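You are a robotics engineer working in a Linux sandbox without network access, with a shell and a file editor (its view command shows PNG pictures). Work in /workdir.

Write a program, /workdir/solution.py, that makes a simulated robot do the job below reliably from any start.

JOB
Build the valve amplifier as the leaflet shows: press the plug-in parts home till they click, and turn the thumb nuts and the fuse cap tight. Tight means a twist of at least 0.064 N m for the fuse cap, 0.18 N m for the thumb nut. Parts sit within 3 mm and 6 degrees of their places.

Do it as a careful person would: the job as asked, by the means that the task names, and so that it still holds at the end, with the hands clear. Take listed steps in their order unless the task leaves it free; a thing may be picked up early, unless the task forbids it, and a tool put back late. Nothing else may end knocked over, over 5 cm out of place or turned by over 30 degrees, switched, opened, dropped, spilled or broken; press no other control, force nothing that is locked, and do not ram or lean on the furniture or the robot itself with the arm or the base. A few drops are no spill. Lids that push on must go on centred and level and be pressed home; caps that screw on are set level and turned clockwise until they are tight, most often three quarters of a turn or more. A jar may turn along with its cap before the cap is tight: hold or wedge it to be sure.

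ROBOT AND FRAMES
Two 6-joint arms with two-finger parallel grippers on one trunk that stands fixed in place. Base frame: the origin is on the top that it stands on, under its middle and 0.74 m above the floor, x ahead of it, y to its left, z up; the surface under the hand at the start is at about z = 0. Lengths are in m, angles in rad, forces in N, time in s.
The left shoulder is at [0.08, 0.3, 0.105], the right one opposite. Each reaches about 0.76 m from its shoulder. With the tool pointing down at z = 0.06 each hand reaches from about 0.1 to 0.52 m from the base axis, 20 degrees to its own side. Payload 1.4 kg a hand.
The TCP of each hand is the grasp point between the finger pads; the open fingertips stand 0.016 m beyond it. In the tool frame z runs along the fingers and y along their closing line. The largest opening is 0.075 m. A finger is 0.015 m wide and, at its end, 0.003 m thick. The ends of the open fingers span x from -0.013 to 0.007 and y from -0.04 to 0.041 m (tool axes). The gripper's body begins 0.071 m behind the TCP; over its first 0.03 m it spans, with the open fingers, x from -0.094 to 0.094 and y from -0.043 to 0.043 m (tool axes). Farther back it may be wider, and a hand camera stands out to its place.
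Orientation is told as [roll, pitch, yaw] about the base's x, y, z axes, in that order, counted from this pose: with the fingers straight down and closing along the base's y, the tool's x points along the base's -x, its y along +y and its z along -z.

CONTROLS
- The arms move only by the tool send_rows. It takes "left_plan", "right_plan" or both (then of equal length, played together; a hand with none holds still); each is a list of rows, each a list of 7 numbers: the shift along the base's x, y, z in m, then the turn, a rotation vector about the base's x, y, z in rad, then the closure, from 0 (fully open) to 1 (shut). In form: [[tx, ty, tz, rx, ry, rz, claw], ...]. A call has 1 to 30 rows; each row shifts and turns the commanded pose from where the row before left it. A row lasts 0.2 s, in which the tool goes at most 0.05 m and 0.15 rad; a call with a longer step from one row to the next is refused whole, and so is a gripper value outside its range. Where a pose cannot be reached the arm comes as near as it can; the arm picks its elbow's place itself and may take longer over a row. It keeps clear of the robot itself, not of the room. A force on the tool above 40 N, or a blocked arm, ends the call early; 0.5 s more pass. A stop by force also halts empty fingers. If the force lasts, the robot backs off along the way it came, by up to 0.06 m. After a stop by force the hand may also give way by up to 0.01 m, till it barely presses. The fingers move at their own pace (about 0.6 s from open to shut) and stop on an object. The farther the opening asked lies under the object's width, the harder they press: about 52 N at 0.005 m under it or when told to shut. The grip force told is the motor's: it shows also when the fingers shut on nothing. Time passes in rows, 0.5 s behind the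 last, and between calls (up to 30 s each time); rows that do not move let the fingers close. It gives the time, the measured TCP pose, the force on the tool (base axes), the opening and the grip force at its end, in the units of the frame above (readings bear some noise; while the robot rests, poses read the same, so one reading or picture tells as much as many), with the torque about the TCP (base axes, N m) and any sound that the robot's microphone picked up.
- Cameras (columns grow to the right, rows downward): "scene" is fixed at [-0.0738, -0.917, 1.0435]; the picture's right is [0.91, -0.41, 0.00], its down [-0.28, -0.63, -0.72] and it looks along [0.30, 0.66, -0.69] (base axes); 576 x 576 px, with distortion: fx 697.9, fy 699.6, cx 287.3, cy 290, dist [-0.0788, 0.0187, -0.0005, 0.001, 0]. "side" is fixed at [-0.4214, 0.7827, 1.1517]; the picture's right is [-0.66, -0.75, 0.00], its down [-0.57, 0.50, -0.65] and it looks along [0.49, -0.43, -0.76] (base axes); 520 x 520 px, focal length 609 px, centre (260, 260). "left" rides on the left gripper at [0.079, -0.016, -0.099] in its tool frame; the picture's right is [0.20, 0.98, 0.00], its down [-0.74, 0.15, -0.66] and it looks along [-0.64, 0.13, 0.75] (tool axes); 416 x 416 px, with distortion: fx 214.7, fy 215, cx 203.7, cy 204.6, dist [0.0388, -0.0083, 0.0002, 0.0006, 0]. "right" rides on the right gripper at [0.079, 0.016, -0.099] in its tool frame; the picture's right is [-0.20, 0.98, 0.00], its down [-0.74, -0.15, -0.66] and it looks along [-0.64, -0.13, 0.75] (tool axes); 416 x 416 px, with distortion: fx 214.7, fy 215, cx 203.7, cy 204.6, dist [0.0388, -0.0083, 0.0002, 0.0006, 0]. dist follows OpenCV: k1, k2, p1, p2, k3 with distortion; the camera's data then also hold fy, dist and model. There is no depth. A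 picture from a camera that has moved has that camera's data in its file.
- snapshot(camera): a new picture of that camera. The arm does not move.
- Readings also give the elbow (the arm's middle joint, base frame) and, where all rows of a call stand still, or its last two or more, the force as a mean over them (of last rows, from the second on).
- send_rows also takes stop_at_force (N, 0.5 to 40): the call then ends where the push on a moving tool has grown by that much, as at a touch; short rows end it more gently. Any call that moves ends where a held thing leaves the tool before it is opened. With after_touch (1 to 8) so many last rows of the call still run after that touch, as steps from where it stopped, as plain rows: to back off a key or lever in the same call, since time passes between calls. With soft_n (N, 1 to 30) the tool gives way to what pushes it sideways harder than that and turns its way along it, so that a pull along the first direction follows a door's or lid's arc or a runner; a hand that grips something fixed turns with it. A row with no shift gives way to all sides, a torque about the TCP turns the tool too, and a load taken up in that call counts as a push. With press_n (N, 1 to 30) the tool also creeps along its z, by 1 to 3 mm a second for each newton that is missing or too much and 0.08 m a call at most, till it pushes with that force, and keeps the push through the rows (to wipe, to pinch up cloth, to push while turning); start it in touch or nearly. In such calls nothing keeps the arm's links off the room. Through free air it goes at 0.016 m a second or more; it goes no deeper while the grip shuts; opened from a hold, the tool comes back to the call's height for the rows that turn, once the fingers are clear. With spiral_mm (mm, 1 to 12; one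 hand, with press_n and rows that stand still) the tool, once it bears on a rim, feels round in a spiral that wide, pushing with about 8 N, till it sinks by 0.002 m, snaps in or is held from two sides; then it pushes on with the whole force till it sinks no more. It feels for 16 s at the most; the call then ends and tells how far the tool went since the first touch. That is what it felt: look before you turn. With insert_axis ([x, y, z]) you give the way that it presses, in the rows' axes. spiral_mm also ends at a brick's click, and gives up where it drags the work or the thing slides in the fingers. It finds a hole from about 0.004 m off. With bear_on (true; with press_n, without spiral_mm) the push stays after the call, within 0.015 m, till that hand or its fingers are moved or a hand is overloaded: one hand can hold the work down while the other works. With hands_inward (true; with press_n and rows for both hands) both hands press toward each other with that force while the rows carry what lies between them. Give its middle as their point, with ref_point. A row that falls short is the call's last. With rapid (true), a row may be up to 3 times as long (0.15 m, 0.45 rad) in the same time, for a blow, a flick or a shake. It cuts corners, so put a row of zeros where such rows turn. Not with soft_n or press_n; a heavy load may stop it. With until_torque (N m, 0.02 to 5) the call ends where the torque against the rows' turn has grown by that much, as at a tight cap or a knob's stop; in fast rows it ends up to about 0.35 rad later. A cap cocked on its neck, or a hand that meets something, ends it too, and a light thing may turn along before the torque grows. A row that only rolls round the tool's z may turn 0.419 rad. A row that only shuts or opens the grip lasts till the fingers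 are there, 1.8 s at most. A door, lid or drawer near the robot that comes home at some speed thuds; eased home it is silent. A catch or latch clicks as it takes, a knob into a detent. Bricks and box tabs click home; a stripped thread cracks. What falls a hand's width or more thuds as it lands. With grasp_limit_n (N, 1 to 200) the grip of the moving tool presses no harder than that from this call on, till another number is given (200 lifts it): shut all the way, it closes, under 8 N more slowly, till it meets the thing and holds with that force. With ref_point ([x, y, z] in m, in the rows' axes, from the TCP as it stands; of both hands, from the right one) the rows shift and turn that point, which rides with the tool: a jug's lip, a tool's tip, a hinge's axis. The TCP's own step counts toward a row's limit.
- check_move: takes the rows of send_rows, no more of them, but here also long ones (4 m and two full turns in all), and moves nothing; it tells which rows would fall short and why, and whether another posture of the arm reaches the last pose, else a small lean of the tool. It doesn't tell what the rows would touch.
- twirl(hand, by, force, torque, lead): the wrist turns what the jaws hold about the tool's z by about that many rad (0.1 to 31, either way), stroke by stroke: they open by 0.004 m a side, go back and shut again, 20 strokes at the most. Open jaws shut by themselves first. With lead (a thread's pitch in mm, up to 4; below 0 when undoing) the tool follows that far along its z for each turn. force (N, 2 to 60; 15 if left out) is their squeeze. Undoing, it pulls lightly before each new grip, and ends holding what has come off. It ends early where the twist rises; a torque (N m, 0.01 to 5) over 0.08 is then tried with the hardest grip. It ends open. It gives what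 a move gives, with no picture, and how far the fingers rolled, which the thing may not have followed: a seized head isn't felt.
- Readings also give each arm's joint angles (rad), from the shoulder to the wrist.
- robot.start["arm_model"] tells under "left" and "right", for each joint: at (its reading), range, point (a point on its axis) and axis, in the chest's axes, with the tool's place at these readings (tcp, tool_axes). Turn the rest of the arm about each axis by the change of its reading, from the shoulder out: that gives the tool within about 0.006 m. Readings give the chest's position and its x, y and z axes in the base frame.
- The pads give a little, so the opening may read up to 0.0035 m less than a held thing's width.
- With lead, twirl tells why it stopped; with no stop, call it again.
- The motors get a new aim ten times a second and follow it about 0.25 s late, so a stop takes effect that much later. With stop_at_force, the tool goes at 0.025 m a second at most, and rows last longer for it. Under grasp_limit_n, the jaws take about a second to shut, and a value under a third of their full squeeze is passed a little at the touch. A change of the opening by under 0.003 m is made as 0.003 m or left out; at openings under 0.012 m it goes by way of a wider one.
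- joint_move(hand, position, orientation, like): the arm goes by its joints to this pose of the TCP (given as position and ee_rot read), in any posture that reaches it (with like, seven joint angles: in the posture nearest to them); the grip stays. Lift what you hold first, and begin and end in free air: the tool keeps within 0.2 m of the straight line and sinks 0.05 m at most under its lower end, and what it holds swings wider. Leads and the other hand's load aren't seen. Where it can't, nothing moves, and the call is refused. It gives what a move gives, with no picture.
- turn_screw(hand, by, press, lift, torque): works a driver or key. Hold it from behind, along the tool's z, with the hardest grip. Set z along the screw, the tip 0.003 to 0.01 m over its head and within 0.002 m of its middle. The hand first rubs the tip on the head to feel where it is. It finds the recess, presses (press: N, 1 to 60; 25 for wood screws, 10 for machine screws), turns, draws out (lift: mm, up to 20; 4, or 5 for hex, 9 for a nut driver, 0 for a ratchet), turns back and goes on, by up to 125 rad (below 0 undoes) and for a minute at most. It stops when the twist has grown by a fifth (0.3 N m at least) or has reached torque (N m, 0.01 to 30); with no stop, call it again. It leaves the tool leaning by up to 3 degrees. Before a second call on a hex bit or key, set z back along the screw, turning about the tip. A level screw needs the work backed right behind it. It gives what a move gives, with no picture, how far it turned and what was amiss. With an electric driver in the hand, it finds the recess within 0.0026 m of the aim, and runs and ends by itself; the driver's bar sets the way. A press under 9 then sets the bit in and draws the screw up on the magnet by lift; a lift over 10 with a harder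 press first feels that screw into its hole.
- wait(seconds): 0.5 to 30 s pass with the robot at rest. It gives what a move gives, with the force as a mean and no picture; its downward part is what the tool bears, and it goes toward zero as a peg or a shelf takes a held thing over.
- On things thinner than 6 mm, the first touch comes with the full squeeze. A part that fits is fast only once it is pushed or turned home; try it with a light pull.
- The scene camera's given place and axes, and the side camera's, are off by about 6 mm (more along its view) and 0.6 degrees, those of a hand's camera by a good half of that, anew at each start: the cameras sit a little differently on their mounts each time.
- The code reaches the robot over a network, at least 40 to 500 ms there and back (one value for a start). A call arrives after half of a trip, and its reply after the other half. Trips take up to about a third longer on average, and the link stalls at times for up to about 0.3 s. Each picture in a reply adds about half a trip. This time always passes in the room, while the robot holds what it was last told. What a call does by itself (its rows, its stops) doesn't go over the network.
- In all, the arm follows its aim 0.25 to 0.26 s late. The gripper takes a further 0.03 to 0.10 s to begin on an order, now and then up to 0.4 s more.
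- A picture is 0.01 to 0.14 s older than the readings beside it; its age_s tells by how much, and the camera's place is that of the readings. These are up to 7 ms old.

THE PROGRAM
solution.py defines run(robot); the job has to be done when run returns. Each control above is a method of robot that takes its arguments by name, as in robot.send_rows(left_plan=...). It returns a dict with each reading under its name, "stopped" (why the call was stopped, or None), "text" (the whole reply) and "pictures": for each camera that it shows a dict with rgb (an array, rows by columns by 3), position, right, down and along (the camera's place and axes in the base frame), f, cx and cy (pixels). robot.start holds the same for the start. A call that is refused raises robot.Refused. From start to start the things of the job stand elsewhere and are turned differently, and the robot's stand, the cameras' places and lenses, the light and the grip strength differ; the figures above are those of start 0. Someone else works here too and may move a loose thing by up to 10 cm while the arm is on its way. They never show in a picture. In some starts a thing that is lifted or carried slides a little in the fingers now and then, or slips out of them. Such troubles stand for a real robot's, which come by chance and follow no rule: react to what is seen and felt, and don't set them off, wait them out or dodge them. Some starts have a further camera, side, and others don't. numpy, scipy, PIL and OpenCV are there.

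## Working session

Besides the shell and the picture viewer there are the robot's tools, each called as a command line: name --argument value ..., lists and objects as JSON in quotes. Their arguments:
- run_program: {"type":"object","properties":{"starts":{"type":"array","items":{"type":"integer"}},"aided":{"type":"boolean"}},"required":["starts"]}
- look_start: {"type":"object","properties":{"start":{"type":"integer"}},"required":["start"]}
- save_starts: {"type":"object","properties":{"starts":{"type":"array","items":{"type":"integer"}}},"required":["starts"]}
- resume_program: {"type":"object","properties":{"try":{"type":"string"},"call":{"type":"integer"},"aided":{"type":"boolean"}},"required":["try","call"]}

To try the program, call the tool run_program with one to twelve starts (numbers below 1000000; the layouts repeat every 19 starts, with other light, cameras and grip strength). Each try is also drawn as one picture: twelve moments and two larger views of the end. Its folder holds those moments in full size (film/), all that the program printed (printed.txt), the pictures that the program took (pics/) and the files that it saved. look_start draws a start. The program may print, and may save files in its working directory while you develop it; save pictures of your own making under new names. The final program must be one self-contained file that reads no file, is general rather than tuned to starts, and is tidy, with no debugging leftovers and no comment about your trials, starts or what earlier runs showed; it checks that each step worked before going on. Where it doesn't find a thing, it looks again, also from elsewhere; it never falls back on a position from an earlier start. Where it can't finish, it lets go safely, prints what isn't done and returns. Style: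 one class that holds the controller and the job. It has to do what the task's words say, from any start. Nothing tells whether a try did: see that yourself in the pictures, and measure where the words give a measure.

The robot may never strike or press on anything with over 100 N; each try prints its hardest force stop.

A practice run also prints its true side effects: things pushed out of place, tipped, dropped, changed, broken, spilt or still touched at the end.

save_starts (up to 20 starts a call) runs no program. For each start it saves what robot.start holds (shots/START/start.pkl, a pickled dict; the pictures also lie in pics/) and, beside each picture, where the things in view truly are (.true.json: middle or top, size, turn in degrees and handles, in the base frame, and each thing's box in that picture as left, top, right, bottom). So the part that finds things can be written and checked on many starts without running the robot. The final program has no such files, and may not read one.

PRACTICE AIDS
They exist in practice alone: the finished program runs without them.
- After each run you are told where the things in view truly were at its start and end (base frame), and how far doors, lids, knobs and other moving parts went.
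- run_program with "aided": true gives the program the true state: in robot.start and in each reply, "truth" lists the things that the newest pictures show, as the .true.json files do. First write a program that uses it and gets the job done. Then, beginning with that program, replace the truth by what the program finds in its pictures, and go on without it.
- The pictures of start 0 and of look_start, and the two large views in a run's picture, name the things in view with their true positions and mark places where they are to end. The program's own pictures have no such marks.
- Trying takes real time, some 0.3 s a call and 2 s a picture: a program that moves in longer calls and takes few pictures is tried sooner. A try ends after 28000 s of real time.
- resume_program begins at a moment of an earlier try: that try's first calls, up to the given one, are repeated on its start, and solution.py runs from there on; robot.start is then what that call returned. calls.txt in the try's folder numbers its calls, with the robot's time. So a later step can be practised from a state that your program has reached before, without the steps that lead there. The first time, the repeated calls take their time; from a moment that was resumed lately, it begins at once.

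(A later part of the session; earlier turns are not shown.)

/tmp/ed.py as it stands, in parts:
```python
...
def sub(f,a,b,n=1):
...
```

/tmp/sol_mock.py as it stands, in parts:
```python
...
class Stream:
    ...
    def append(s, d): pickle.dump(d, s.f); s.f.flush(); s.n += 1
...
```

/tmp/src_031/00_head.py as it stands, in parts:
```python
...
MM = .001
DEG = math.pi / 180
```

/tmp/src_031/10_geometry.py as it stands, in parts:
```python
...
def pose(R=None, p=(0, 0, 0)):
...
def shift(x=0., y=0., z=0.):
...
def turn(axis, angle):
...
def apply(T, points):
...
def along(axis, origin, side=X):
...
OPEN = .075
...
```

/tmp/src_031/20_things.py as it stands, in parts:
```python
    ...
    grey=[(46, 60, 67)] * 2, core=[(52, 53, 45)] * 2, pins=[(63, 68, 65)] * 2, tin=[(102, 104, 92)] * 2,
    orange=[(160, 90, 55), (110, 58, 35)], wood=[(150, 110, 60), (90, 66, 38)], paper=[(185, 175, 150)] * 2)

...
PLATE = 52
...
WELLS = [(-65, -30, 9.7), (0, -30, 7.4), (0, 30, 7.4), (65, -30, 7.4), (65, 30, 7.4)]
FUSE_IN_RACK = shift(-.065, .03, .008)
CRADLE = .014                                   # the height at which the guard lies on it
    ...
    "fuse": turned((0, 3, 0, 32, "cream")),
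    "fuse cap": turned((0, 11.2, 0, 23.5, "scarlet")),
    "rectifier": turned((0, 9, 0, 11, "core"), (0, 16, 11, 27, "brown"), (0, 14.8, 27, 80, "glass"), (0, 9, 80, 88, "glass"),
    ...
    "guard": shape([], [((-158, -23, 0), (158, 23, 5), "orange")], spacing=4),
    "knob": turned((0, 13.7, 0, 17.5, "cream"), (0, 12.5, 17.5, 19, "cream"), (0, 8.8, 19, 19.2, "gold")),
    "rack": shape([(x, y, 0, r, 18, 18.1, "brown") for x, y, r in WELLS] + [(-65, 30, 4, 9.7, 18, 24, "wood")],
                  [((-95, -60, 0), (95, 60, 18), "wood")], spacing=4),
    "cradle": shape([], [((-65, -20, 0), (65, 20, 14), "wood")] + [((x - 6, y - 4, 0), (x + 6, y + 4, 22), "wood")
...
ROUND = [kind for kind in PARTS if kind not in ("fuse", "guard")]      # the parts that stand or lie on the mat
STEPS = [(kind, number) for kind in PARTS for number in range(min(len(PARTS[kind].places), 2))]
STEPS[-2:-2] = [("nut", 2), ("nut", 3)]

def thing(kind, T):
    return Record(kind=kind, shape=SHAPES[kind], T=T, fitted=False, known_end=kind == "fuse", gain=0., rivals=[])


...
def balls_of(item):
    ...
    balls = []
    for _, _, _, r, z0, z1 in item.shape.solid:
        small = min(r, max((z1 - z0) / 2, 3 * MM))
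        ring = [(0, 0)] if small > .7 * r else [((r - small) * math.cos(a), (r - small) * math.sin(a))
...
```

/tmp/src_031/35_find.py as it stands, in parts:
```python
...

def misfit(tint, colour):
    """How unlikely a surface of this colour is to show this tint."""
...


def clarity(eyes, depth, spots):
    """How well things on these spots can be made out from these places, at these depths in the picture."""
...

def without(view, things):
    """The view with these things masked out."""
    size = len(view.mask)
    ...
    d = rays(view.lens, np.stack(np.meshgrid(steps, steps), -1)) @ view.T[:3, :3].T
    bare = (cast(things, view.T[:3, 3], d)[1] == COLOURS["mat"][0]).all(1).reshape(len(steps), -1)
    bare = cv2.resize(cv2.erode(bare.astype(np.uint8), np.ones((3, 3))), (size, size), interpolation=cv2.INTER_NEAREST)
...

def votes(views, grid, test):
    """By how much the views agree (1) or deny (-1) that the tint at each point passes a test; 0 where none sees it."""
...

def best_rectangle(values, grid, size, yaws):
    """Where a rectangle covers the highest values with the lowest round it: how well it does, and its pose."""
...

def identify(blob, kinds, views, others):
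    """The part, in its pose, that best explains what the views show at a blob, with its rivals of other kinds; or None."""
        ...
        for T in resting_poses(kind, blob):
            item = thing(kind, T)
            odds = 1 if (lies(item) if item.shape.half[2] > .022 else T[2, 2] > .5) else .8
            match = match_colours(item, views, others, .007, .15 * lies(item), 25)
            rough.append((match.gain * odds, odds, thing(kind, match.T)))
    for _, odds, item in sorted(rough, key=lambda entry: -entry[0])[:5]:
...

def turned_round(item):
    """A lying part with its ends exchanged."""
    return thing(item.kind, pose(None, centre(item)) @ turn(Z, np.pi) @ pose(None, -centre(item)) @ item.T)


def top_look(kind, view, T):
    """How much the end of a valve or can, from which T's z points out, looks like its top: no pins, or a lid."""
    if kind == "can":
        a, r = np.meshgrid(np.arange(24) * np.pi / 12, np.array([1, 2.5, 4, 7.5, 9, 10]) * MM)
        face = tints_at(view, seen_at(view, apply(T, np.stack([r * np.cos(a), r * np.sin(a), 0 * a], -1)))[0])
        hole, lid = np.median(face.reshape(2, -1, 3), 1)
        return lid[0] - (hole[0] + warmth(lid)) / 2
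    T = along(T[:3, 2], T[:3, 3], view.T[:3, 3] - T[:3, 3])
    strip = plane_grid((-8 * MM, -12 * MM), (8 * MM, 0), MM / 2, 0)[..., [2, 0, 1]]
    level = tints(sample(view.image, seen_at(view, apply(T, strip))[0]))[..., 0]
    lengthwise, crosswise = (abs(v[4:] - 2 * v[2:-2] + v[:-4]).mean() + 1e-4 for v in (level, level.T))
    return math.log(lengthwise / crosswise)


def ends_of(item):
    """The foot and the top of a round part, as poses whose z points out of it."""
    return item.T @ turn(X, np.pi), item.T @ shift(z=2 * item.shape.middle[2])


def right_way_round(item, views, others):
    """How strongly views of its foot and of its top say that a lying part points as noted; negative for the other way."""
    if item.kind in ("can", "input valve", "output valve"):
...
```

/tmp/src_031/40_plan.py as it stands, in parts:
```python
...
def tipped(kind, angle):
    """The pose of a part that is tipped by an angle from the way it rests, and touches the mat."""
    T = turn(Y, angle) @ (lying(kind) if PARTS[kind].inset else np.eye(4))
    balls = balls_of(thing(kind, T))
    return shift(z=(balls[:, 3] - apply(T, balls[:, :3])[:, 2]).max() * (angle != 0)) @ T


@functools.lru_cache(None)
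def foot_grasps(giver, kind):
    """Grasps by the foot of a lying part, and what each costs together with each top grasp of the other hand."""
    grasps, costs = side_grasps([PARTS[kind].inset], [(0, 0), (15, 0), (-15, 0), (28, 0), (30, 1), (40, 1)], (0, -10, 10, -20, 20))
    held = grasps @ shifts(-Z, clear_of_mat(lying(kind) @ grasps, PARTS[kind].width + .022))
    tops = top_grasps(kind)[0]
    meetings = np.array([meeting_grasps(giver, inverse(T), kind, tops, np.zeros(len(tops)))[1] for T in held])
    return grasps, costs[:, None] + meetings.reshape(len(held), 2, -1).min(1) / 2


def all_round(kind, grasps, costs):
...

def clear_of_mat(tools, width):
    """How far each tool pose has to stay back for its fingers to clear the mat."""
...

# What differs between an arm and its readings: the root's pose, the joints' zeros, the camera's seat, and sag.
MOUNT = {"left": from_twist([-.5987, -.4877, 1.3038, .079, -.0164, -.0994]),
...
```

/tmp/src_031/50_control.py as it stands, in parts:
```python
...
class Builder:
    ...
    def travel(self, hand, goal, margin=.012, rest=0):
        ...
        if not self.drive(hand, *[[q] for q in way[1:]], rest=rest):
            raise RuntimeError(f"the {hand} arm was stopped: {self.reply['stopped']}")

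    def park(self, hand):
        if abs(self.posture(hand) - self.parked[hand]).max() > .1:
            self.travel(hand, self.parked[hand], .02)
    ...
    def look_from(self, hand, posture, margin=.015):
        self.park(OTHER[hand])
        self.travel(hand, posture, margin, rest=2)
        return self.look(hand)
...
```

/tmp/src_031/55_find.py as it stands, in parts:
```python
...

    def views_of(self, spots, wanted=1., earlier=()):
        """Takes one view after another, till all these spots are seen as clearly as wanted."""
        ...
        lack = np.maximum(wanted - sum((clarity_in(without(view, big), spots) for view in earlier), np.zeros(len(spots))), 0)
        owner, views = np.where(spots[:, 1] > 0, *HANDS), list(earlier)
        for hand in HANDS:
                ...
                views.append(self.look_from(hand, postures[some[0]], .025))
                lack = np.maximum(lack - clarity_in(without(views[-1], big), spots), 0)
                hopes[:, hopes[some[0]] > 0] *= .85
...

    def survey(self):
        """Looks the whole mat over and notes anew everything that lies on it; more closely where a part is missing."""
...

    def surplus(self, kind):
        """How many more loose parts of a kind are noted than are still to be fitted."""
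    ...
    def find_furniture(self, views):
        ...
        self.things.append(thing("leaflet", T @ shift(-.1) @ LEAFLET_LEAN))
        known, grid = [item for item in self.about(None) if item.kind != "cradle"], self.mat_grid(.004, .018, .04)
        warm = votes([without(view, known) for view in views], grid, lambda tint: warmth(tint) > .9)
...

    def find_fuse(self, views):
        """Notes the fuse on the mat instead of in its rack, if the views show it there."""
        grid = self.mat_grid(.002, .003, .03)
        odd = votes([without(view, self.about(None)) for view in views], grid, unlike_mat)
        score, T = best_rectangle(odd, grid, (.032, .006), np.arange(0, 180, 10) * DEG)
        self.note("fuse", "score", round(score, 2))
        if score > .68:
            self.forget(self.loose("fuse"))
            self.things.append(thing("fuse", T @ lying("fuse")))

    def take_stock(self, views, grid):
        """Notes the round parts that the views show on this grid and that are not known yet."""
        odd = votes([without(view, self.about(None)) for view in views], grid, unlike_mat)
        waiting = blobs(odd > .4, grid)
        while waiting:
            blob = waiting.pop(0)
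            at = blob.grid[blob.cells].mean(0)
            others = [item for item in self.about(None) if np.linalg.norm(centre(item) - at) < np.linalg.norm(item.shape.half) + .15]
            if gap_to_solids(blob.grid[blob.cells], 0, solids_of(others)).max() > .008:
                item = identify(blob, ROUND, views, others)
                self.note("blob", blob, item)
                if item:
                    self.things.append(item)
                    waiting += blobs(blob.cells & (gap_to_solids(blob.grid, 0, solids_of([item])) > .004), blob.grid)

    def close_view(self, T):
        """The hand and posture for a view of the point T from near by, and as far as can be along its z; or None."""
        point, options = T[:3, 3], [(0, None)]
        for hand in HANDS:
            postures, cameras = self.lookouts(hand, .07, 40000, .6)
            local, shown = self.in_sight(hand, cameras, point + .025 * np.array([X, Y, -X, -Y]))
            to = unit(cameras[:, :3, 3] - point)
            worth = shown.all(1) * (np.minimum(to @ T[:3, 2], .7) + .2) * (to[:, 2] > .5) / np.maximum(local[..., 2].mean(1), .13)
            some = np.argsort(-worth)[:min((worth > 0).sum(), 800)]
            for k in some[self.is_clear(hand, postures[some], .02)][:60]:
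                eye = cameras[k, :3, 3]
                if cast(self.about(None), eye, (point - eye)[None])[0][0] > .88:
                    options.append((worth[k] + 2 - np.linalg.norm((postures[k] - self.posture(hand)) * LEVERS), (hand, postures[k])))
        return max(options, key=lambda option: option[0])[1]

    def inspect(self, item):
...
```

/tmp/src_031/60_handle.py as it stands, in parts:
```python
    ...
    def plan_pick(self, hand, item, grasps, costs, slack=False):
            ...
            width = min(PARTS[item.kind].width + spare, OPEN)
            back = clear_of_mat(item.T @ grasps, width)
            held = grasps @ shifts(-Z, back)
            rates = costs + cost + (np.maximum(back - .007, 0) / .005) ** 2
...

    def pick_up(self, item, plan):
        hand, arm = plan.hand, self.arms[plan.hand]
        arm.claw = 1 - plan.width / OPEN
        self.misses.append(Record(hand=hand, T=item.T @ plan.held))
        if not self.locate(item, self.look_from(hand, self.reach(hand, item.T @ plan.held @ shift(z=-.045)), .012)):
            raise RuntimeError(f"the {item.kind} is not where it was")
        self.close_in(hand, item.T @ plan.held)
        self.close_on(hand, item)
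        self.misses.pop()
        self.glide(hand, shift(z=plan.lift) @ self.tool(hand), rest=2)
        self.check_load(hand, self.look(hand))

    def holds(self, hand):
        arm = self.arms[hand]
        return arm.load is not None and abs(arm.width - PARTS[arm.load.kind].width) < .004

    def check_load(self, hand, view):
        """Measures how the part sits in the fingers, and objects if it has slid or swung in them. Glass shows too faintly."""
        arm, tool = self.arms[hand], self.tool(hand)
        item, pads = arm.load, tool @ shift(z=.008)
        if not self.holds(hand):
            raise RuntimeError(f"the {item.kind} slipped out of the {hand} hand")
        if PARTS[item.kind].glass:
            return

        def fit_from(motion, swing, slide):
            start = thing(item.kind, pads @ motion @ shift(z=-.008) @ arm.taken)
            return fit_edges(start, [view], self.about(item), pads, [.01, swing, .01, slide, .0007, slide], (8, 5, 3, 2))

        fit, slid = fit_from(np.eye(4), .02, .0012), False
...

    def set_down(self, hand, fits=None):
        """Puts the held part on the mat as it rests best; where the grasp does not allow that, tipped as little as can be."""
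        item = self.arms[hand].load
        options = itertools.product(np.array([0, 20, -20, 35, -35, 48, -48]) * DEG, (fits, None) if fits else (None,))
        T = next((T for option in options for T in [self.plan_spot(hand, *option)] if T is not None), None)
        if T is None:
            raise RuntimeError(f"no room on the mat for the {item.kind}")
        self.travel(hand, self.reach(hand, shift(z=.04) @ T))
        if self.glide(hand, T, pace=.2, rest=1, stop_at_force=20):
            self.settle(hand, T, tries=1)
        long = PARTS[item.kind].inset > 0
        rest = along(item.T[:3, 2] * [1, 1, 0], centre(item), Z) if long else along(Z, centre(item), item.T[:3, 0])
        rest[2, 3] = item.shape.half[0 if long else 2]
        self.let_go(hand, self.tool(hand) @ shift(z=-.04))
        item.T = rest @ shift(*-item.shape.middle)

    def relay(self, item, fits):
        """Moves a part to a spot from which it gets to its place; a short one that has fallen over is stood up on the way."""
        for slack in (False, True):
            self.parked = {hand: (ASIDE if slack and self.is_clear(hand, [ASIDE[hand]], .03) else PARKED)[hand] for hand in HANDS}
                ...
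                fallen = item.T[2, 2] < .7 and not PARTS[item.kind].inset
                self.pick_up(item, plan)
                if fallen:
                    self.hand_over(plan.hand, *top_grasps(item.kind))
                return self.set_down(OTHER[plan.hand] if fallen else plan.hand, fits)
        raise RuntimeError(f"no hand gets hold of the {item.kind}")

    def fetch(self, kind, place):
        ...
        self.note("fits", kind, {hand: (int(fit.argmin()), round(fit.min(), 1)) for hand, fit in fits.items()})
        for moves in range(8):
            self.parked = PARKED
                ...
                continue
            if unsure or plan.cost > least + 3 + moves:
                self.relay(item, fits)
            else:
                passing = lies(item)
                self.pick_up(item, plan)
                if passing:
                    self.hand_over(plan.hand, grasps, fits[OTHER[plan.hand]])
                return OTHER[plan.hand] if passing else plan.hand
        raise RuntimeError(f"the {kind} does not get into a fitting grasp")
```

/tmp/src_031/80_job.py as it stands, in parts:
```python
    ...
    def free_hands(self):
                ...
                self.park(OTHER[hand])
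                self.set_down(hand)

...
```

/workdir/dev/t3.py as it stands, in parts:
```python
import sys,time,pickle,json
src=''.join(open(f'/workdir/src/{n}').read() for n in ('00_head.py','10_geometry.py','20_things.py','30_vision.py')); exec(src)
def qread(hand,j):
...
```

```bash
cd /workdir; cat dev/ed.py; python3 - <<'E'
exec(open('/workdir/dev/ed.py').read())
f='20_things.py'
sub(f,'''FUSE_IN_RACK = shift''','''RACK = 14
FUSE_IN_RACK = shift''')
sub(f,'''    "rack": shape([(x, y, 0, r, 18, 18.1, "brown") for x, y, r in WELLS] + [(-65, 30, 4, 9.7, 18, 24, "wood")],
                  [((-95, -60, 0), (95, 60, 18), "wood")], spacing=4),''','''    "rack": shape([(x, y, 0, r, RACK, RACK + .1, "brown") for x, y, r in WELLS] + [(-65, 30, 4, 9.7, RACK, 20, "wood")],
                  [((-95.5, -60.5, 0), (95.5, 60.5, RACK), "wood")], spacing=4),''')
sub(f,'''turned((0, 11.2, 0, 23.5, "scarlet")),''','''turned((7, 11.2, 0, 18, "scarlet"), (0, 7, 17.9, 18, "bore"), (0, 11.2, 18, 23.5, "scarlet")),''')
sub(f,'''"knob": turned((0, 13.7, 0, 17.5, "cream"), (0, 12.5''','''"knob": turned((3, 13.7, 0, 17.5, "cream"), (0, 3, .1, .2, "brown"), (0, 12.5''')
sub(f,'''paper=[(185, 175, 150)] * 2)''','''paper=[(185, 175, 150)] * 2,
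    bore=[(35, 10, 9)] * 2)''')
sub(f,'''    for _, _, _, r, z0, z1 in item.shape.solid:
        small''','''    for _, _, _, r, z0, z1 in item.shape.solid[np.diff(item.shape.solid[:, 4:])[:, 0] > 1.2 * MM]:
        small''')
sub(f,'''def thing(kind, T):
    return Record(kind=kind, shape=SHAPES[kind], T=T, fitted=False, known_end=kind == "fuse", gain=0., rivals=[])''','''def thing(kind, T, floor=0.):
    """A thing at a pose; floor is the height of what it lies on."""
    return Record(kind=kind, shape=SHAPES[kind], T=T, floor=floor, fitted=False, known_end=kind == "fuse", stood_up=False,
                  gain=0., rivals=[])''')
sub('55_find.py','self.mat_grid(.004, .018, .04)','self.mat_grid(.004, .016, .04)')

f='35_find.py'
sub(f,'''def misfit(tint, colour):''','''def pale(tint):
    return (tint[..., 0] > .25) & (abs(warmth(tint) - .5) < .2)


def misfit(tint, colour):''')
sub(f,'''def without(view, things):
    """The view with these things masked out."""''','''def without(view, things, colour="mat"):
    """The view with these things masked out, but for their tops of this colour."""''')
sub(f,'''== COLOURS["mat"][0]).all(1).reshape(len(steps), -1)''','''== COLOURS[colour][0]).all(1).reshape(len(steps), -1)''')
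sub(f,'''def identify(blob, kinds, views, others):''','''def identify(blob, kinds, views, others, floor):''')
sub(f,'''            item = thing(kind, T)
            odds''','''            item = thing(kind, shift(z=floor) @ T)
            odds''')
sub(f,'''odds, thing(kind, match.T)))''','''odds, thing(kind, match.T, floor)))''')
sub(f,'''def turned_round(item):
    """A lying part with its ends exchanged."""
    return thing(item.kind, pose(None, centre(item)) @ turn(Z, np.pi) @ pose(None, -centre(item)) @ item.T)
''','''def turned_round(item):
    """A round part with its ends exchanged."""
    return thing(item.kind, item.T @ shift(z=2 * item.shape.middle[2]) @ turn(X, np.pi), item.floor)


def relief(view, T, radius):
    """How uneven the face at T is round its hole, up to a radius: a nut's boss or a countersink tell its foot."""
    def brightness(points):
        return tints(sample(view.image, seen_at(view, apply(T, points))[0]))[..., 0]

    grid, inner = plane_grid((-9 * MM,) * 2, (9 * MM,) * 2, MM / 4, 0), np.s_[16:-16, 16:-16]
    hole = grid[inner].reshape(-1, 3)[cv2.GaussianBlur(brightness(grid), (0, 0), 8)[inner].argmin()]
    r, a = np.arange(4.6 * MM, radius, MM / 2), np.arange(72) * 5 * DEG
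    spokes = brightness(hole + r[:, None, None] * np.stack([np.cos(a), np.sin(a), 0 * a], -1)).reshape(len(r), 8, -1).mean(2)
    return math.sqrt(np.polyfit(r / MM, spokes, 1, full=True)[1].mean() / len(r))


def wrong_way_up(item, view, others):
    """Whether a close view shows the other end of a short part uppermost than is noted."""
    upright = item.T[2, 2] > 0
    if item.kind in ("nut", "transformer"):
        uneven = relief(view, ends_of(item)[int(upright)], min(item.shape.half[0] - 3 * MM, 12 * MM))
        return upright == (uneven > (.026 if item.stood_up or not upright else .036))
    gains = [match_colours(either, [view], others).gain for either in (item, turned_round(item))]
    return gains[1] > 1.05 * gains[0]
''')
E
cat > dev/n6.py <<'E'
exec(open('/workdir/dev/use.py').read())
F=pickle.load(open('/workdir/dev/faces.pkl','rb'))
for kind in ('nut','transformer','fuse cap','knob'):
    for head in (0,1):
        R=[]
        for o in F:
            if o['kind']==kind and o['head']==head:
                it=thing(kind,o['T']); v=view_of(o['d'])
                if kind in('nut','transformer'): R.append(round(1000*relief(v,ends_of(it)[1],min(it.shape.half[0]-3*MM,12*MM))))
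                else:
                    g=[match_colours(e,[v],[]).gain for e in (it,turned_round(it))]; R.append(round(g[1]/g[0],2))
        R=sorted(map(float,R)); print(kind,head,R[-14:] if not head else R[:14])
E
python3 dev/n6.py
```

```text
import sys
def sub(f,a,b,n=1):
    p='/workdir/src/'+f if not f.startswith(('/','dev')) else f; s=open(p).read()
    assert s.count(a)>=1,(f,a[:60]); assert n==0 or s.count(a)==n,(f,a[:60],s.count(a))
    open(p,'w').write(s.replace(a,b))
def between(f,start,end,new):
    p='/workdir/src/'+f; s=open(p).read(); i=s.index(start); j=s.index(end,i+1) if end else len(s)
    open(p,'w').write(s[:i]+new+s[j:])
nut 0 [11.0, 11.0, 12.0, 12.0, 13.0, 13.0, 14.0, 14.0, 16.0, 17.0, 17.0, 19.0, 20.0, 22.0]
nut 1 [53.0, 56.0, 56.0, 58.0, 63.0, 64.0, 68.0, 70.0, 84.0, 84.0, 84.0, 84.0, 85.0, 85.0]
transformer 0 [18.0, 19.0, 20.0, 20.0, 20.0, 20.0, 21.0, 21.0, 21.0, 22.0, 24.0, 24.0, 25.0, 26.0]
transformer 1 [24.0, 26.0, 28.0, 29.0, 30.0, 31.0, 31.0, 32.0, 32.0, 33.0, 36.0, 36.0, 37.0, 37.0]
fuse cap 0 [0.91, 0.91, 0.91, 0.91, 0.91, 0.91, 0.91, 0.92, 0.92, 0.92, 0.92, 0.92, 0.93, 0.96]
fuse cap 1 [0.98, 0.98, 0.98, 0.99, 1.0, 1.0, 1.01, 1.01, 1.02, 1.03, 1.05, 1.05, 1.05, 1.05]
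knob 0 [0.79, 0.79, 0.79, 0.79, 0.79, 0.8, 0.8, 0.8, 0.8, 0.8, 0.8, 0.81, 0.81, 0.83]
knob 1 [1.21, 1.24, 1.26, 1.26, 1.28, 1.29, 1.29, 1.3, 1.31, 1.31, 1.31, 1.31, 1.32, 1.33]
```

```bash
cd /workdir; python3 - <<'E'
exec(open('/workdir/dev/ed.py').read())
f='20_things.py'
sub(f,'''turned((7, 11.2, 0, 18, "scarlet"), (0, 7, 17.9, 18, "bore"), (0, 11.2, 18, 23.5, "scarlet")),''','''turned((7, 11.2, 0, 23.5, "scarlet"), (0, 7, .1, .2, "bore"), (0, 7, 23.4, 23.5, "scarlet")),''')
sub('35_find.py','gains[1] > 1.05 * gains[0]','gains[1] > gains[0]')
E
python3 - <<'E'
exec(open('/workdir/dev/use.py').read())
F=pickle.load(open('/workdir/dev/faces.pkl','rb'))
L=[]
for o in F:
    if o['kind']=='fuse cap' and o['head']:
        v=view_of(o['d']); g=plane_grid((-.004,-.004),(.004,.004),.001,.0235); t=np.median(tints_at(v,seen_at(v,apply(o['T'],g))[0]).reshape(-1,3),0); L.append(t+MAT)
print(np.round(np.median(L,0),2).tolist(),np.round(np.std(L,0),2).tolist(),tints((35,10,9)).round(2).tolist(),tints((20,5,6)).round(2).tolist())
E
python3 dev/n6.py | grep cap
```

```text
[2.9700000286102295, 0.75, 0.009999999776482582] [0.12999999523162842, 0.1899999976158142, 0.05999999865889549] [3.3299999237060547, 0.7599999904632568, 0.05000000074505806] [3.059999942779541, 0.6299999952316284, -0.05999999865889549]
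fuse cap 0 [0.93, 0.93, 0.94, 0.94, 0.94, 0.94, 0.94, 0.94, 0.95, 0.95, 0.95, 0.96, 0.96, 0.96]
fuse cap 1 [1.03, 1.03, 1.03, 1.04, 1.04, 1.05, 1.06, 1.07, 1.07, 1.08, 1.09, 1.09, 1.1, 1.1]
```

```bash
cd /workdir; sed -i 's/bore=\[(35, 10, 9)\]/bore=[(20, 3, 3)]/' src/20_things.py; python3 dev/n6.py | grep cap; python3 - <<'E'
exec(open('/workdir/dev/ed.py').read())
f='50_control.py'
sub(f,'''            raise RuntimeError(f"the {hand} arm was stopped: {self.reply['stopped']}")
''','''            raise RuntimeError(f"the {hand} arm was stopped: {self.reply['stopped']}")
        if np.linalg.norm((self.posture(hand) - ends[1]) * LEVERS) > .1:
            raise RuntimeError(f"the {hand} arm fell short")
''')

f='40_plan.py'
between(f,'def clear_of_mat(','# What differs between an arm','''def clear_of_mat(tools, width, gap=1.5 * MM):
    """How far each tool pose has to stay back for its fingers to keep a gap from the mat."""
    fingers = FINGER_BALLS[:9] + [0, width / 2, 0, 0]
    fingers = np.vstack([fingers, fingers * [1, -1, 1, 1]])
    lowest = (tools[:, 2, :3] @ fingers[:, :3].T - fingers[:, 3]).min(1) + tools[:, 2, 3]
    return np.maximum(gap - lowest, 0) / -tools[:, 2, 2]


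''')
sub(f,'''    T = turn(Y, angle) @ (lying(kind) if PARTS[kind].inset else np.eye(4))
    balls = balls_of(thing(kind, T))
    return shift(z=(balls[:, 3] - apply(T, balls[:, :3])[:, 2]).max() * (angle != 0)) @ T
''','''    T = turn(Y, angle) @ (lying(kind) if PARTS[kind].inset else np.eye(4))
    balls = balls_of(thing(kind, T))
    return shift(z=(balls[:, 3] - apply(T, balls[:, :3])[:, 2]).max() * (angle != 0)) @ T


def at_rest(item):
    """The pose in which a part that is let go on the mat comes to rest."""
    axis = item.T[:3, 2]
    if PARTS[item.kind].inset or (item.kind != "guard" and abs(axis[2]) < .5):
        rest, height = along(axis * [1, 1, 0], centre(item), Z), item.shape.half[0]
    else:
        rest, height = along(np.sign(axis[2]) * Z, centre(item), item.T[:3, 0]), item.shape.half[2]
    rest[2, 3] = height
    return rest @ shift(*-item.shape.middle)
''')

f='60_handle.py'
sub(f,'''            back = clear_of_mat(item.T @ grasps, width)
''','''            back = clear_of_mat(item.T @ grasps, width, item.floor + min(1.5 * MM, item.shape.half[0] / 5))
''')
between(f,'    def set_down(','    def relay(','''    def set_down(self, hand, fits=None):
        """Puts the held part on the mat as it rests best; where the grasp does not allow that, tipped as little as can be."""
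        item = self.arms[hand].load
        self.park(OTHER[hand])
        tilts = np.array([0, 20, -20, 35, -35, 48, -48] + [90, -90, 180, 150, -150] * (item.kind != "guard")) * DEG
        options = itertools.product(tilts, (fits, None) if fits else (None,))
        T = next((T for option in options for T in [self.plan_spot(hand, *option)] if T is not None), None)
        if T is None:
            raise RuntimeError(f"no room on the mat for the {item.kind}")
        self.travel(hand, self.reach(hand, shift(z=.04) @ T))
        if self.glide(hand, T, pace=.2, rest=1, stop_at_force=20):
            self.settle(hand, T, tries=1)
        if self.tool(hand)[2, 3] > T[2, 3] + .022:
            raise RuntimeError(f"the {item.kind} does not get down to the mat")
        rest = at_rest(item)
        self.let_go(hand, self.tool(hand) @ shift(z=-.04))
        item.T, item.floor = rest, 0.

''')
sub(f,'''                    self.hand_over(plan.hand, *top_grasps(item.kind))
''','''                    self.hand_over(plan.hand, *top_grasps(item.kind))
                    item.stood_up = True
''')
sub('80_job.py','''                self.park(OTHER[hand])
                self.set_down(hand)''','''                self.set_down(hand)''')
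E
```

```text
fuse cap 0 [0.9, 0.9, 0.9, 0.9, 0.9, 0.9, 0.91, 0.91, 0.91, 0.91, 0.91, 0.91, 0.93, 0.93]
fuse cap 1 [1.01, 1.02, 1.02, 1.03, 1.03, 1.03, 1.06, 1.07, 1.07, 1.08, 1.11, 1.11, 1.11, 1.11]
```

```bash
cd /workdir; python3 - <<'E'
exec(open('/workdir/dev/ed.py').read())
f='35_find.py'
between(f,'def wrong_way_up(','def top_look(','''def on_its_head(item, view, others):
    """Whether a close view shows the foot of a short part uppermost."""
    upright = item if item.T[2, 2] > 0 else turned_round(item)
    if item.kind in ("nut", "transformer"):
        limit = .026 if item.stood_up or upright is not item else .036
        return relief(view, ends_of(upright)[1], min(item.shape.half[0] - 3 * MM, 12 * MM)) > limit
    standing, headlong = (match_colours(either, [view], others).gain for either in (upright, turned_round(upright)))
    return headlong > .97 * standing


''')
between(f,'def votes(','def best_rectangle(','''def votes(views, grid, test, among=None):
    """By how much the views agree (1) or deny (-1) that the tint at each point passes a test; 0 where none sees it.

    Among things, the test is also told the colour that they would show there.
    """
    yes, total = 0, .02
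    for view in views:
        weight, eye = clarity_in(view, grid), view.T[:3, 3]
        expected = [cast(among, eye, grid.reshape(-1, 3) - eye)[1].reshape(grid.shape)] if among else []
        verdict = test(tints_at(view, seen_at(view, grid)[0]), *expected)
        yes, total = yes + weight * (2 * verdict - 1), total + weight
    return (yes / total).astype(np.float32)


''')
sub(f,'''def clarity(eyes''','''def unexpected(tint, colour):
    return misfit(tint, colour) > -.9


def clarity(eyes''')

f='55_find.py'
between(f,'    def views_of(','        owner, views','''    def views_of(self, spots, wanted=1., earlier=(), ground="mat"):
        """Takes one view after another, till all these spots are seen as clearly as wanted against their ground."""
        big = [item for item in self.things if item.kind in ("chassis", "stand")]
        spots = spots.reshape(-1, 3)
        spots = spots[gap_to_solids(spots, 0, solids_of(big)) > .01]
        lack = np.full(len(spots), wanted)
        for view in earlier:
            lack = np.maximum(lack - clarity_in(without(view, big, ground), spots), 0)
''')
sub(f,'without(views[-1], big), spots)','without(views[-1], big, ground), spots)')
between(f,'    def survey(','    def surplus(','''    def missing(self):
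        return [kind for kind in PARTS if self.surplus(kind) < 0]

    def survey(self):
        """Looks the whole mat over and notes anew everything that lies about; more closely where a part is missing."""
        views = []
        for wanted in (1., 2.):
            views = self.views_of(self.mat_grid(.03, .01, .06), wanted, views)
            self.forget(self.loose())
            self.find_furniture(views)
            self.take_stock(views, self.mat_grid(.002, .01, .03))
            self.check_stock()
            if not self.missing():
                return views
        for item in [item for item in self.things if item.kind in TOPS][::-1]:
            if set(self.missing()) & set(ROUND):
                self.look_on(item, views)
        return views

    def look_round(self, at, radius):
        """Notes anew the round parts that lie near a point."""
        views = self.views_of(self.mat_grid(radius / 4, .01, .06, at, radius), 2.)
        self.forget([item for item in self.loose() if item.kind in ROUND and abs(centre(item) - at)[:2].max() < radius])
        self.take_stock(views, self.mat_grid(.002, .01, .03, at, radius + .06))

    def look_on(self, support, views):
        """Notes the missing parts that have fallen on the rack or the chassis."""
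        floor, ground = TOPS[support.kind]
        half = support.shape.half[:2]
        views = self.views_of(apply(support.T, plane_grid(.01 - half, half, .025, floor + .012)), 3., views, ground)
        self.take_stock(views, self.mat_grid(.002, floor + .01, 0, support.T[:3, 3], np.linalg.norm(half)), support)

    def search(self, item):
        """Looks for a part round where it was, and then everywhere."""
        if item.kind in ROUND:
            self.look_round(centre(item), .13)
            self.check_stock()
        if item.kind == "fuse":
            if not self.find_fuse(self.views_of(self.mat_grid(.03, .01, .06, centre(item), .13), 2.)):
                self.find_fuse(self.survey())
        elif item.kind == "guard" or self.surplus(item.kind) < 0:
            self.survey()

''')
between(f,'    def find_fuse(','    def close_view(','''    def find_fuse(self, views):
        """Notes the fuse as lying on the mat or on top of its rack, if the views show its pale body there."""
        racks = [item for item in self.things if item.kind == "rack"]
        others = [item for item in self.about(None) if item.kind != "fuse"]
        grid = self.mat_grid(.0015, 3 * MM, .03)
        grid[..., 2] += RACK * MM * (gap_to_solids(grid, 0, solids_of(racks)) < .003)
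        bare = [without(view, [item for item in others if item.kind != "rack"]) for view in views]
        score, T = best_rectangle(votes(bare, grid, pale), grid, (.02, .005), np.arange(0, 180, 6) * DEG)
        self.note("fuse", "score", (round(score, 2), (T[:2, 3] * 1e3).round()))
        if score < .55:
            return False
        floor = RACK * MM * (gap_to_solids(T[None, :3, 3], 0, solids_of(racks))[0] < .003)
        fuse = thing("fuse", shift(z=floor) @ T @ lying("fuse"), floor)
        fuse.T = fit_edges(fuse, best_views(views, centre(fuse), 6), others, pose(T[:3, :3], centre(fuse)),
                           [0, .2 * (floor > 0), .1, .001, .002, .002 * (floor > 0)], (5, 3, 2, 2)).T
        if fuse.T[2, 2] > 0:
            fuse = turned_round(fuse)
        self.forget(self.loose("fuse"))
        self.things.append(fuse)
        return True

    def take_stock(self, views, grid, support=None):
        """Notes the round parts not known yet that the views show on this grid, over the mat or over a support."""
        if support:
            floor, kinds = TOPS[support.kind][0], [kind for kind in ROUND if kind in self.missing()]
            odd = votes(views, grid, unexpected, self.about(None)) * (gap_to_solids(grid, 0, solids_of([support])) < .016)
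        else:
            floor, kinds = 0., ROUND
            odd = votes([without(view, self.about(None)) for view in views], grid, unlike_mat)
        waiting = blobs(odd > .4, grid)
        while waiting:
            blob = waiting.pop(0)
            at = blob.grid[blob.cells].mean(0)
            others = [item for item in self.about(None) if np.linalg.norm(centre(item) - at) < np.linalg.norm(item.shape.half) + .15]
            if gap_to_solids(blob.grid[blob.cells], 0, solids_of(others)).max() > .008:
                item = identify(blob, kinds, views, others, floor)
                self.note("blob", blob, item)
                if item:
                    self.things.append(item)
                    waiting += blobs(blob.cells & (gap_to_solids(blob.grid, 0, solids_of([item])) > .004), blob.grid)

''')
sub('20_things.py','''FUSE_IN_RACK = shift''','''TOPS = {"chassis": (PLATE * MM, "plate"), "rack": (RACK * MM, "mat")}    # their heights, and what they are seen against
FUSE_IN_RACK = shift''')

f='60_handle.py'
between(f,'    def pick_up(','    def holds(','''    def pick_up(self, item, plan):
        """Takes a part as planned, unless it turns out to stand the other way up; tells whether it did."""
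        hand, arm = plan.hand, self.arms[plan.hand]
        arm.claw = 1 - plan.width / OPEN
        self.misses.append(Record(hand=hand, T=item.T @ plan.held))
        view = self.look_from(hand, self.reach(hand, item.T @ plan.held @ shift(z=-.045)), .012)
        if not self.locate(item, view):
            raise RuntimeError(f"the {item.kind} is not where it was")
        if item.kind in SHORT and not lies(item) and on_its_head(item, view, self.about(item)) != (item.T[2, 2] < 0):
            self.note("other way up", item.kind, item.T[2, 2])
            item.T = turned_round(item).T
            self.misses.pop()
            return False
        self.close_in(hand, item.T @ plan.held)
        if item.kind == "fuse" and lies(item):
            self.touch_ground(hand)
        self.close_on(hand, item)
        self.misses.pop()
        self.glide(hand, shift(z=plan.lift) @ self.tool(hand), rest=2)
        self.check_load(hand, self.look(hand))
        return True

    def touch_ground(self, hand):
        """Lets the fingertips down till they rest on what a thin part lies on."""
        T = self.tool(hand)
        self.lower(hand, shift(z=-T[2, 3]) @ T, T[2, 3] - .006)
        self.drive(hand, [self.posture(hand)], pace=.3)

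''')
sub(f,'''                self.pick_up(item, plan)
                if fallen:''','''                if not self.pick_up(item, plan):
                    return None
                if fallen:''')
sub(f,'''            if unsure or plan.cost > least + 3 + moves:
                self.relay(item, fits)
            else:
                passing = lies(item)
                self.pick_up(item, plan)
                if passing:
                    self.hand_over(plan.hand, grasps, fits[OTHER[plan.hand]])
                return OTHER[plan.hand] if passing else plan.hand
''','''            passing = lies(item)
            if unsure or plan.cost > least + 3 + moves:
                self.relay(item, fits)
            elif self.pick_up(item, plan):
                if passing:
                    self.hand_over(plan.hand, grasps, fits[OTHER[plan.hand]])
                return OTHER[plan.hand] if passing else plan.hand
''')
sub(f,'for moves in range(8):','for moves in range(10):')
sub('20_things.py','''STEPS = [(kind''','''SHORT = [kind for kind in ROUND if not PARTS[kind].inset]              # those that stand
STEPS = [(kind''')
E
cat > dev/n10.py <<'E'
exec(open('/workdir/dev/use.py').read())
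class B(Builder):
    def __init__(s): s.arms={}
    def note(s,*a): print('   ',*a[:3] if a[0]!='blob' else ())
for s,at in ((95,(398.8,384.6,16)),(98,(301.9,362,17)),(100,(387.3,-43.7,17)),(105,(297.9,454.4,3)),(110,None),(96,None),(97,None),(104,None)):
    A=views('031',s)
    if at or s==110:
        i0=max(i for i,d in enumerate(A) if any(a['load']=='fuse' for a in d['arms'].values())); A=A[i0+1:]
    V=[];
    for d in A:
        if d['tag']=='survey': V.append(d)
        elif V: break
    b=B(); b.things=things_of(d); b.room=[t for t in b.things if t.kind=='room'][0]; b.forget(b.loose('fuse')); V=[view_of(d) for d in V]
    keep=b.things; b.things=[t for t in keep if t.kind not in ROUND]; b.find_furniture(V); b.things+=[t for t in keep if t.kind in ROUND]
    t=time.time(); r=b.find_fuse(V); f=b.loose('fuse')[0]; print(s,len(V),r,at,centre(f)*1e3,f.T[:3,2]*100,'%.1f s'%(time.time()-t),mm([t for t in b.things if t.kind=='rack'][0].T@FUSE_IN_RACK))
E
python3 dev/n10.py
```

```text
    fuse score (np.float32(0.68), array([398., 387.]))
95 28 True (398.8, 384.6, 16) [398.9 386.5  14.1] [-23.5  96.7  -9.6] 3.4 s [333.6 390.    8. ]
    fuse score (np.float32(0.77), array([300., 361.]))
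98 26 True (301.9, 362, 17) [299.6 361.2  18. ] [  2.6  93.8 -34.5] 3.1 s [323.6 382.3   8. ]
    fuse score (np.float32(0.84), array([389., -45.]))
100 24 True (387.3, -43.7, 17) [388.1 -44.4  19.8] [-78.2  61.7  -8.4] 2.8 s [339.6 -19.1   8. ]
    fuse score (np.float32(0.85), array([296., 456.]))
105 259 True (297.9, 454.4, 3) [298.  456.3   3. ] [-8.3 99.7 -0. ] 29.8 s [362.8 438.    8. ]
    fuse score (np.float32(0.4), array([212., 306.]))
110 33 False None [338.6  79.5  24. ] [  0.  -0. 100.] 4.1 s [338.6  79.5   8. ]
    fuse score (np.float32(0.4), array([239., 248.]))
96 27 False None [303.  384.6  24. ] [ -0.  -0. 100.] 3.4 s [303.  384.6   8. ]
    fuse score (np.float32(0.38), array([455., 233.]))
97 29 False None [314.5 383.   24. ] [ -0.   0. 100.] 3.5 s [314.5 383.    8. ]
    fuse score (np.float32(0.39), array([224., 485.]))
104 27 False None [331.4 478.5  24. ] [ -0.  -0. 100.] 3.4 s [331.4 478.5   8. ]
```

```bash
cd /workdir; ls; ls src dev; wc -l src/*; cat build.sh; cat lg.sh
```

```text
build.sh
dev
lg.sh
pics
runs
shots
solution.py
src
start0
v
dev:
ba0.py
ba1.py
ba2.py
cal16.pkl
cal17.pkl
cal18.pkl
devlib.py
e1.py
e2.py
e3.py
ed.py
f1.py
f2.py
f3.py
f3.sh
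f4.py
f4b.py
f5.py
f6.py
faces.pkl
geo.py
hull.py
hullv.pkl
ih.py
ih2.py
inhand.pkl
inhand2.pkl
ins.py
kin1.py
kin2.py
kin3.py
kin4.py
lib0.py
m1.py
m1.sh
m2.py
m3.py
mock.py
mosaic.py
n1.py
n10.py
n2.py
n3.py
n4.py
n5.py
n6.py
n7.py
n8.py
n9.py
occ.npy
poses18.pkl
poses18b.pkl
prs.py
sheet.py
states
t1.py
t2.py
t3.py
t4.py
use.py
views.pkl
vis0.py
x1.py
x10.py
x11.py
x12.py
x13.py
x14.py
x15.py
x16.py
x2.py
x3.py
x4.py
x5.py
x6.py
x7.py
x8.py
x9.py
xlib.py
zoom.py

src:
00_head.py
10_geometry.py
20_things.py
30_vision.py
35_find.py
40_plan.py
50_control.py
55_find.py
60_handle.py
70_fit.py
80_job.py
    14 src/00_head.py
   170 src/10_geometry.py
   183 src/20_things.py
   238 src/30_vision.py
   253 src/35_find.py
   237 src/40_plan.py
   313 src/50_control.py
   206 src/55_find.py
   322 src/60_handle.py
   220 src/70_fit.py
    69 src/80_job.py
  2225 total
#!/bin/bash
# usage: build.sh [experiment files]
cd /workdir
if [ -z "$1" ]; then cat src/*.py > solution.py; else cat src/*.py dev/devlib.py "$@" > solution.py; fi
python3 -c "import ast;ast.parse(open('/workdir/solution.py').read())" && wc -l solution.py
#!/bin/bash
# lg.sh NNN_startS [width]: the log from the survey's end on
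sed -n '/CHECKPOINT survey/,$p' /workdir/runs/$1*/log.txt | grep -v "^   blob\|^  blob" | sed "s/array//g; s/np.float64//g; s/np.float32//g; s/  */ /g; s/[][(),']//g; s/tool err//; s/truth in chassis/TR/" | cut -c1-${2:-200}
```

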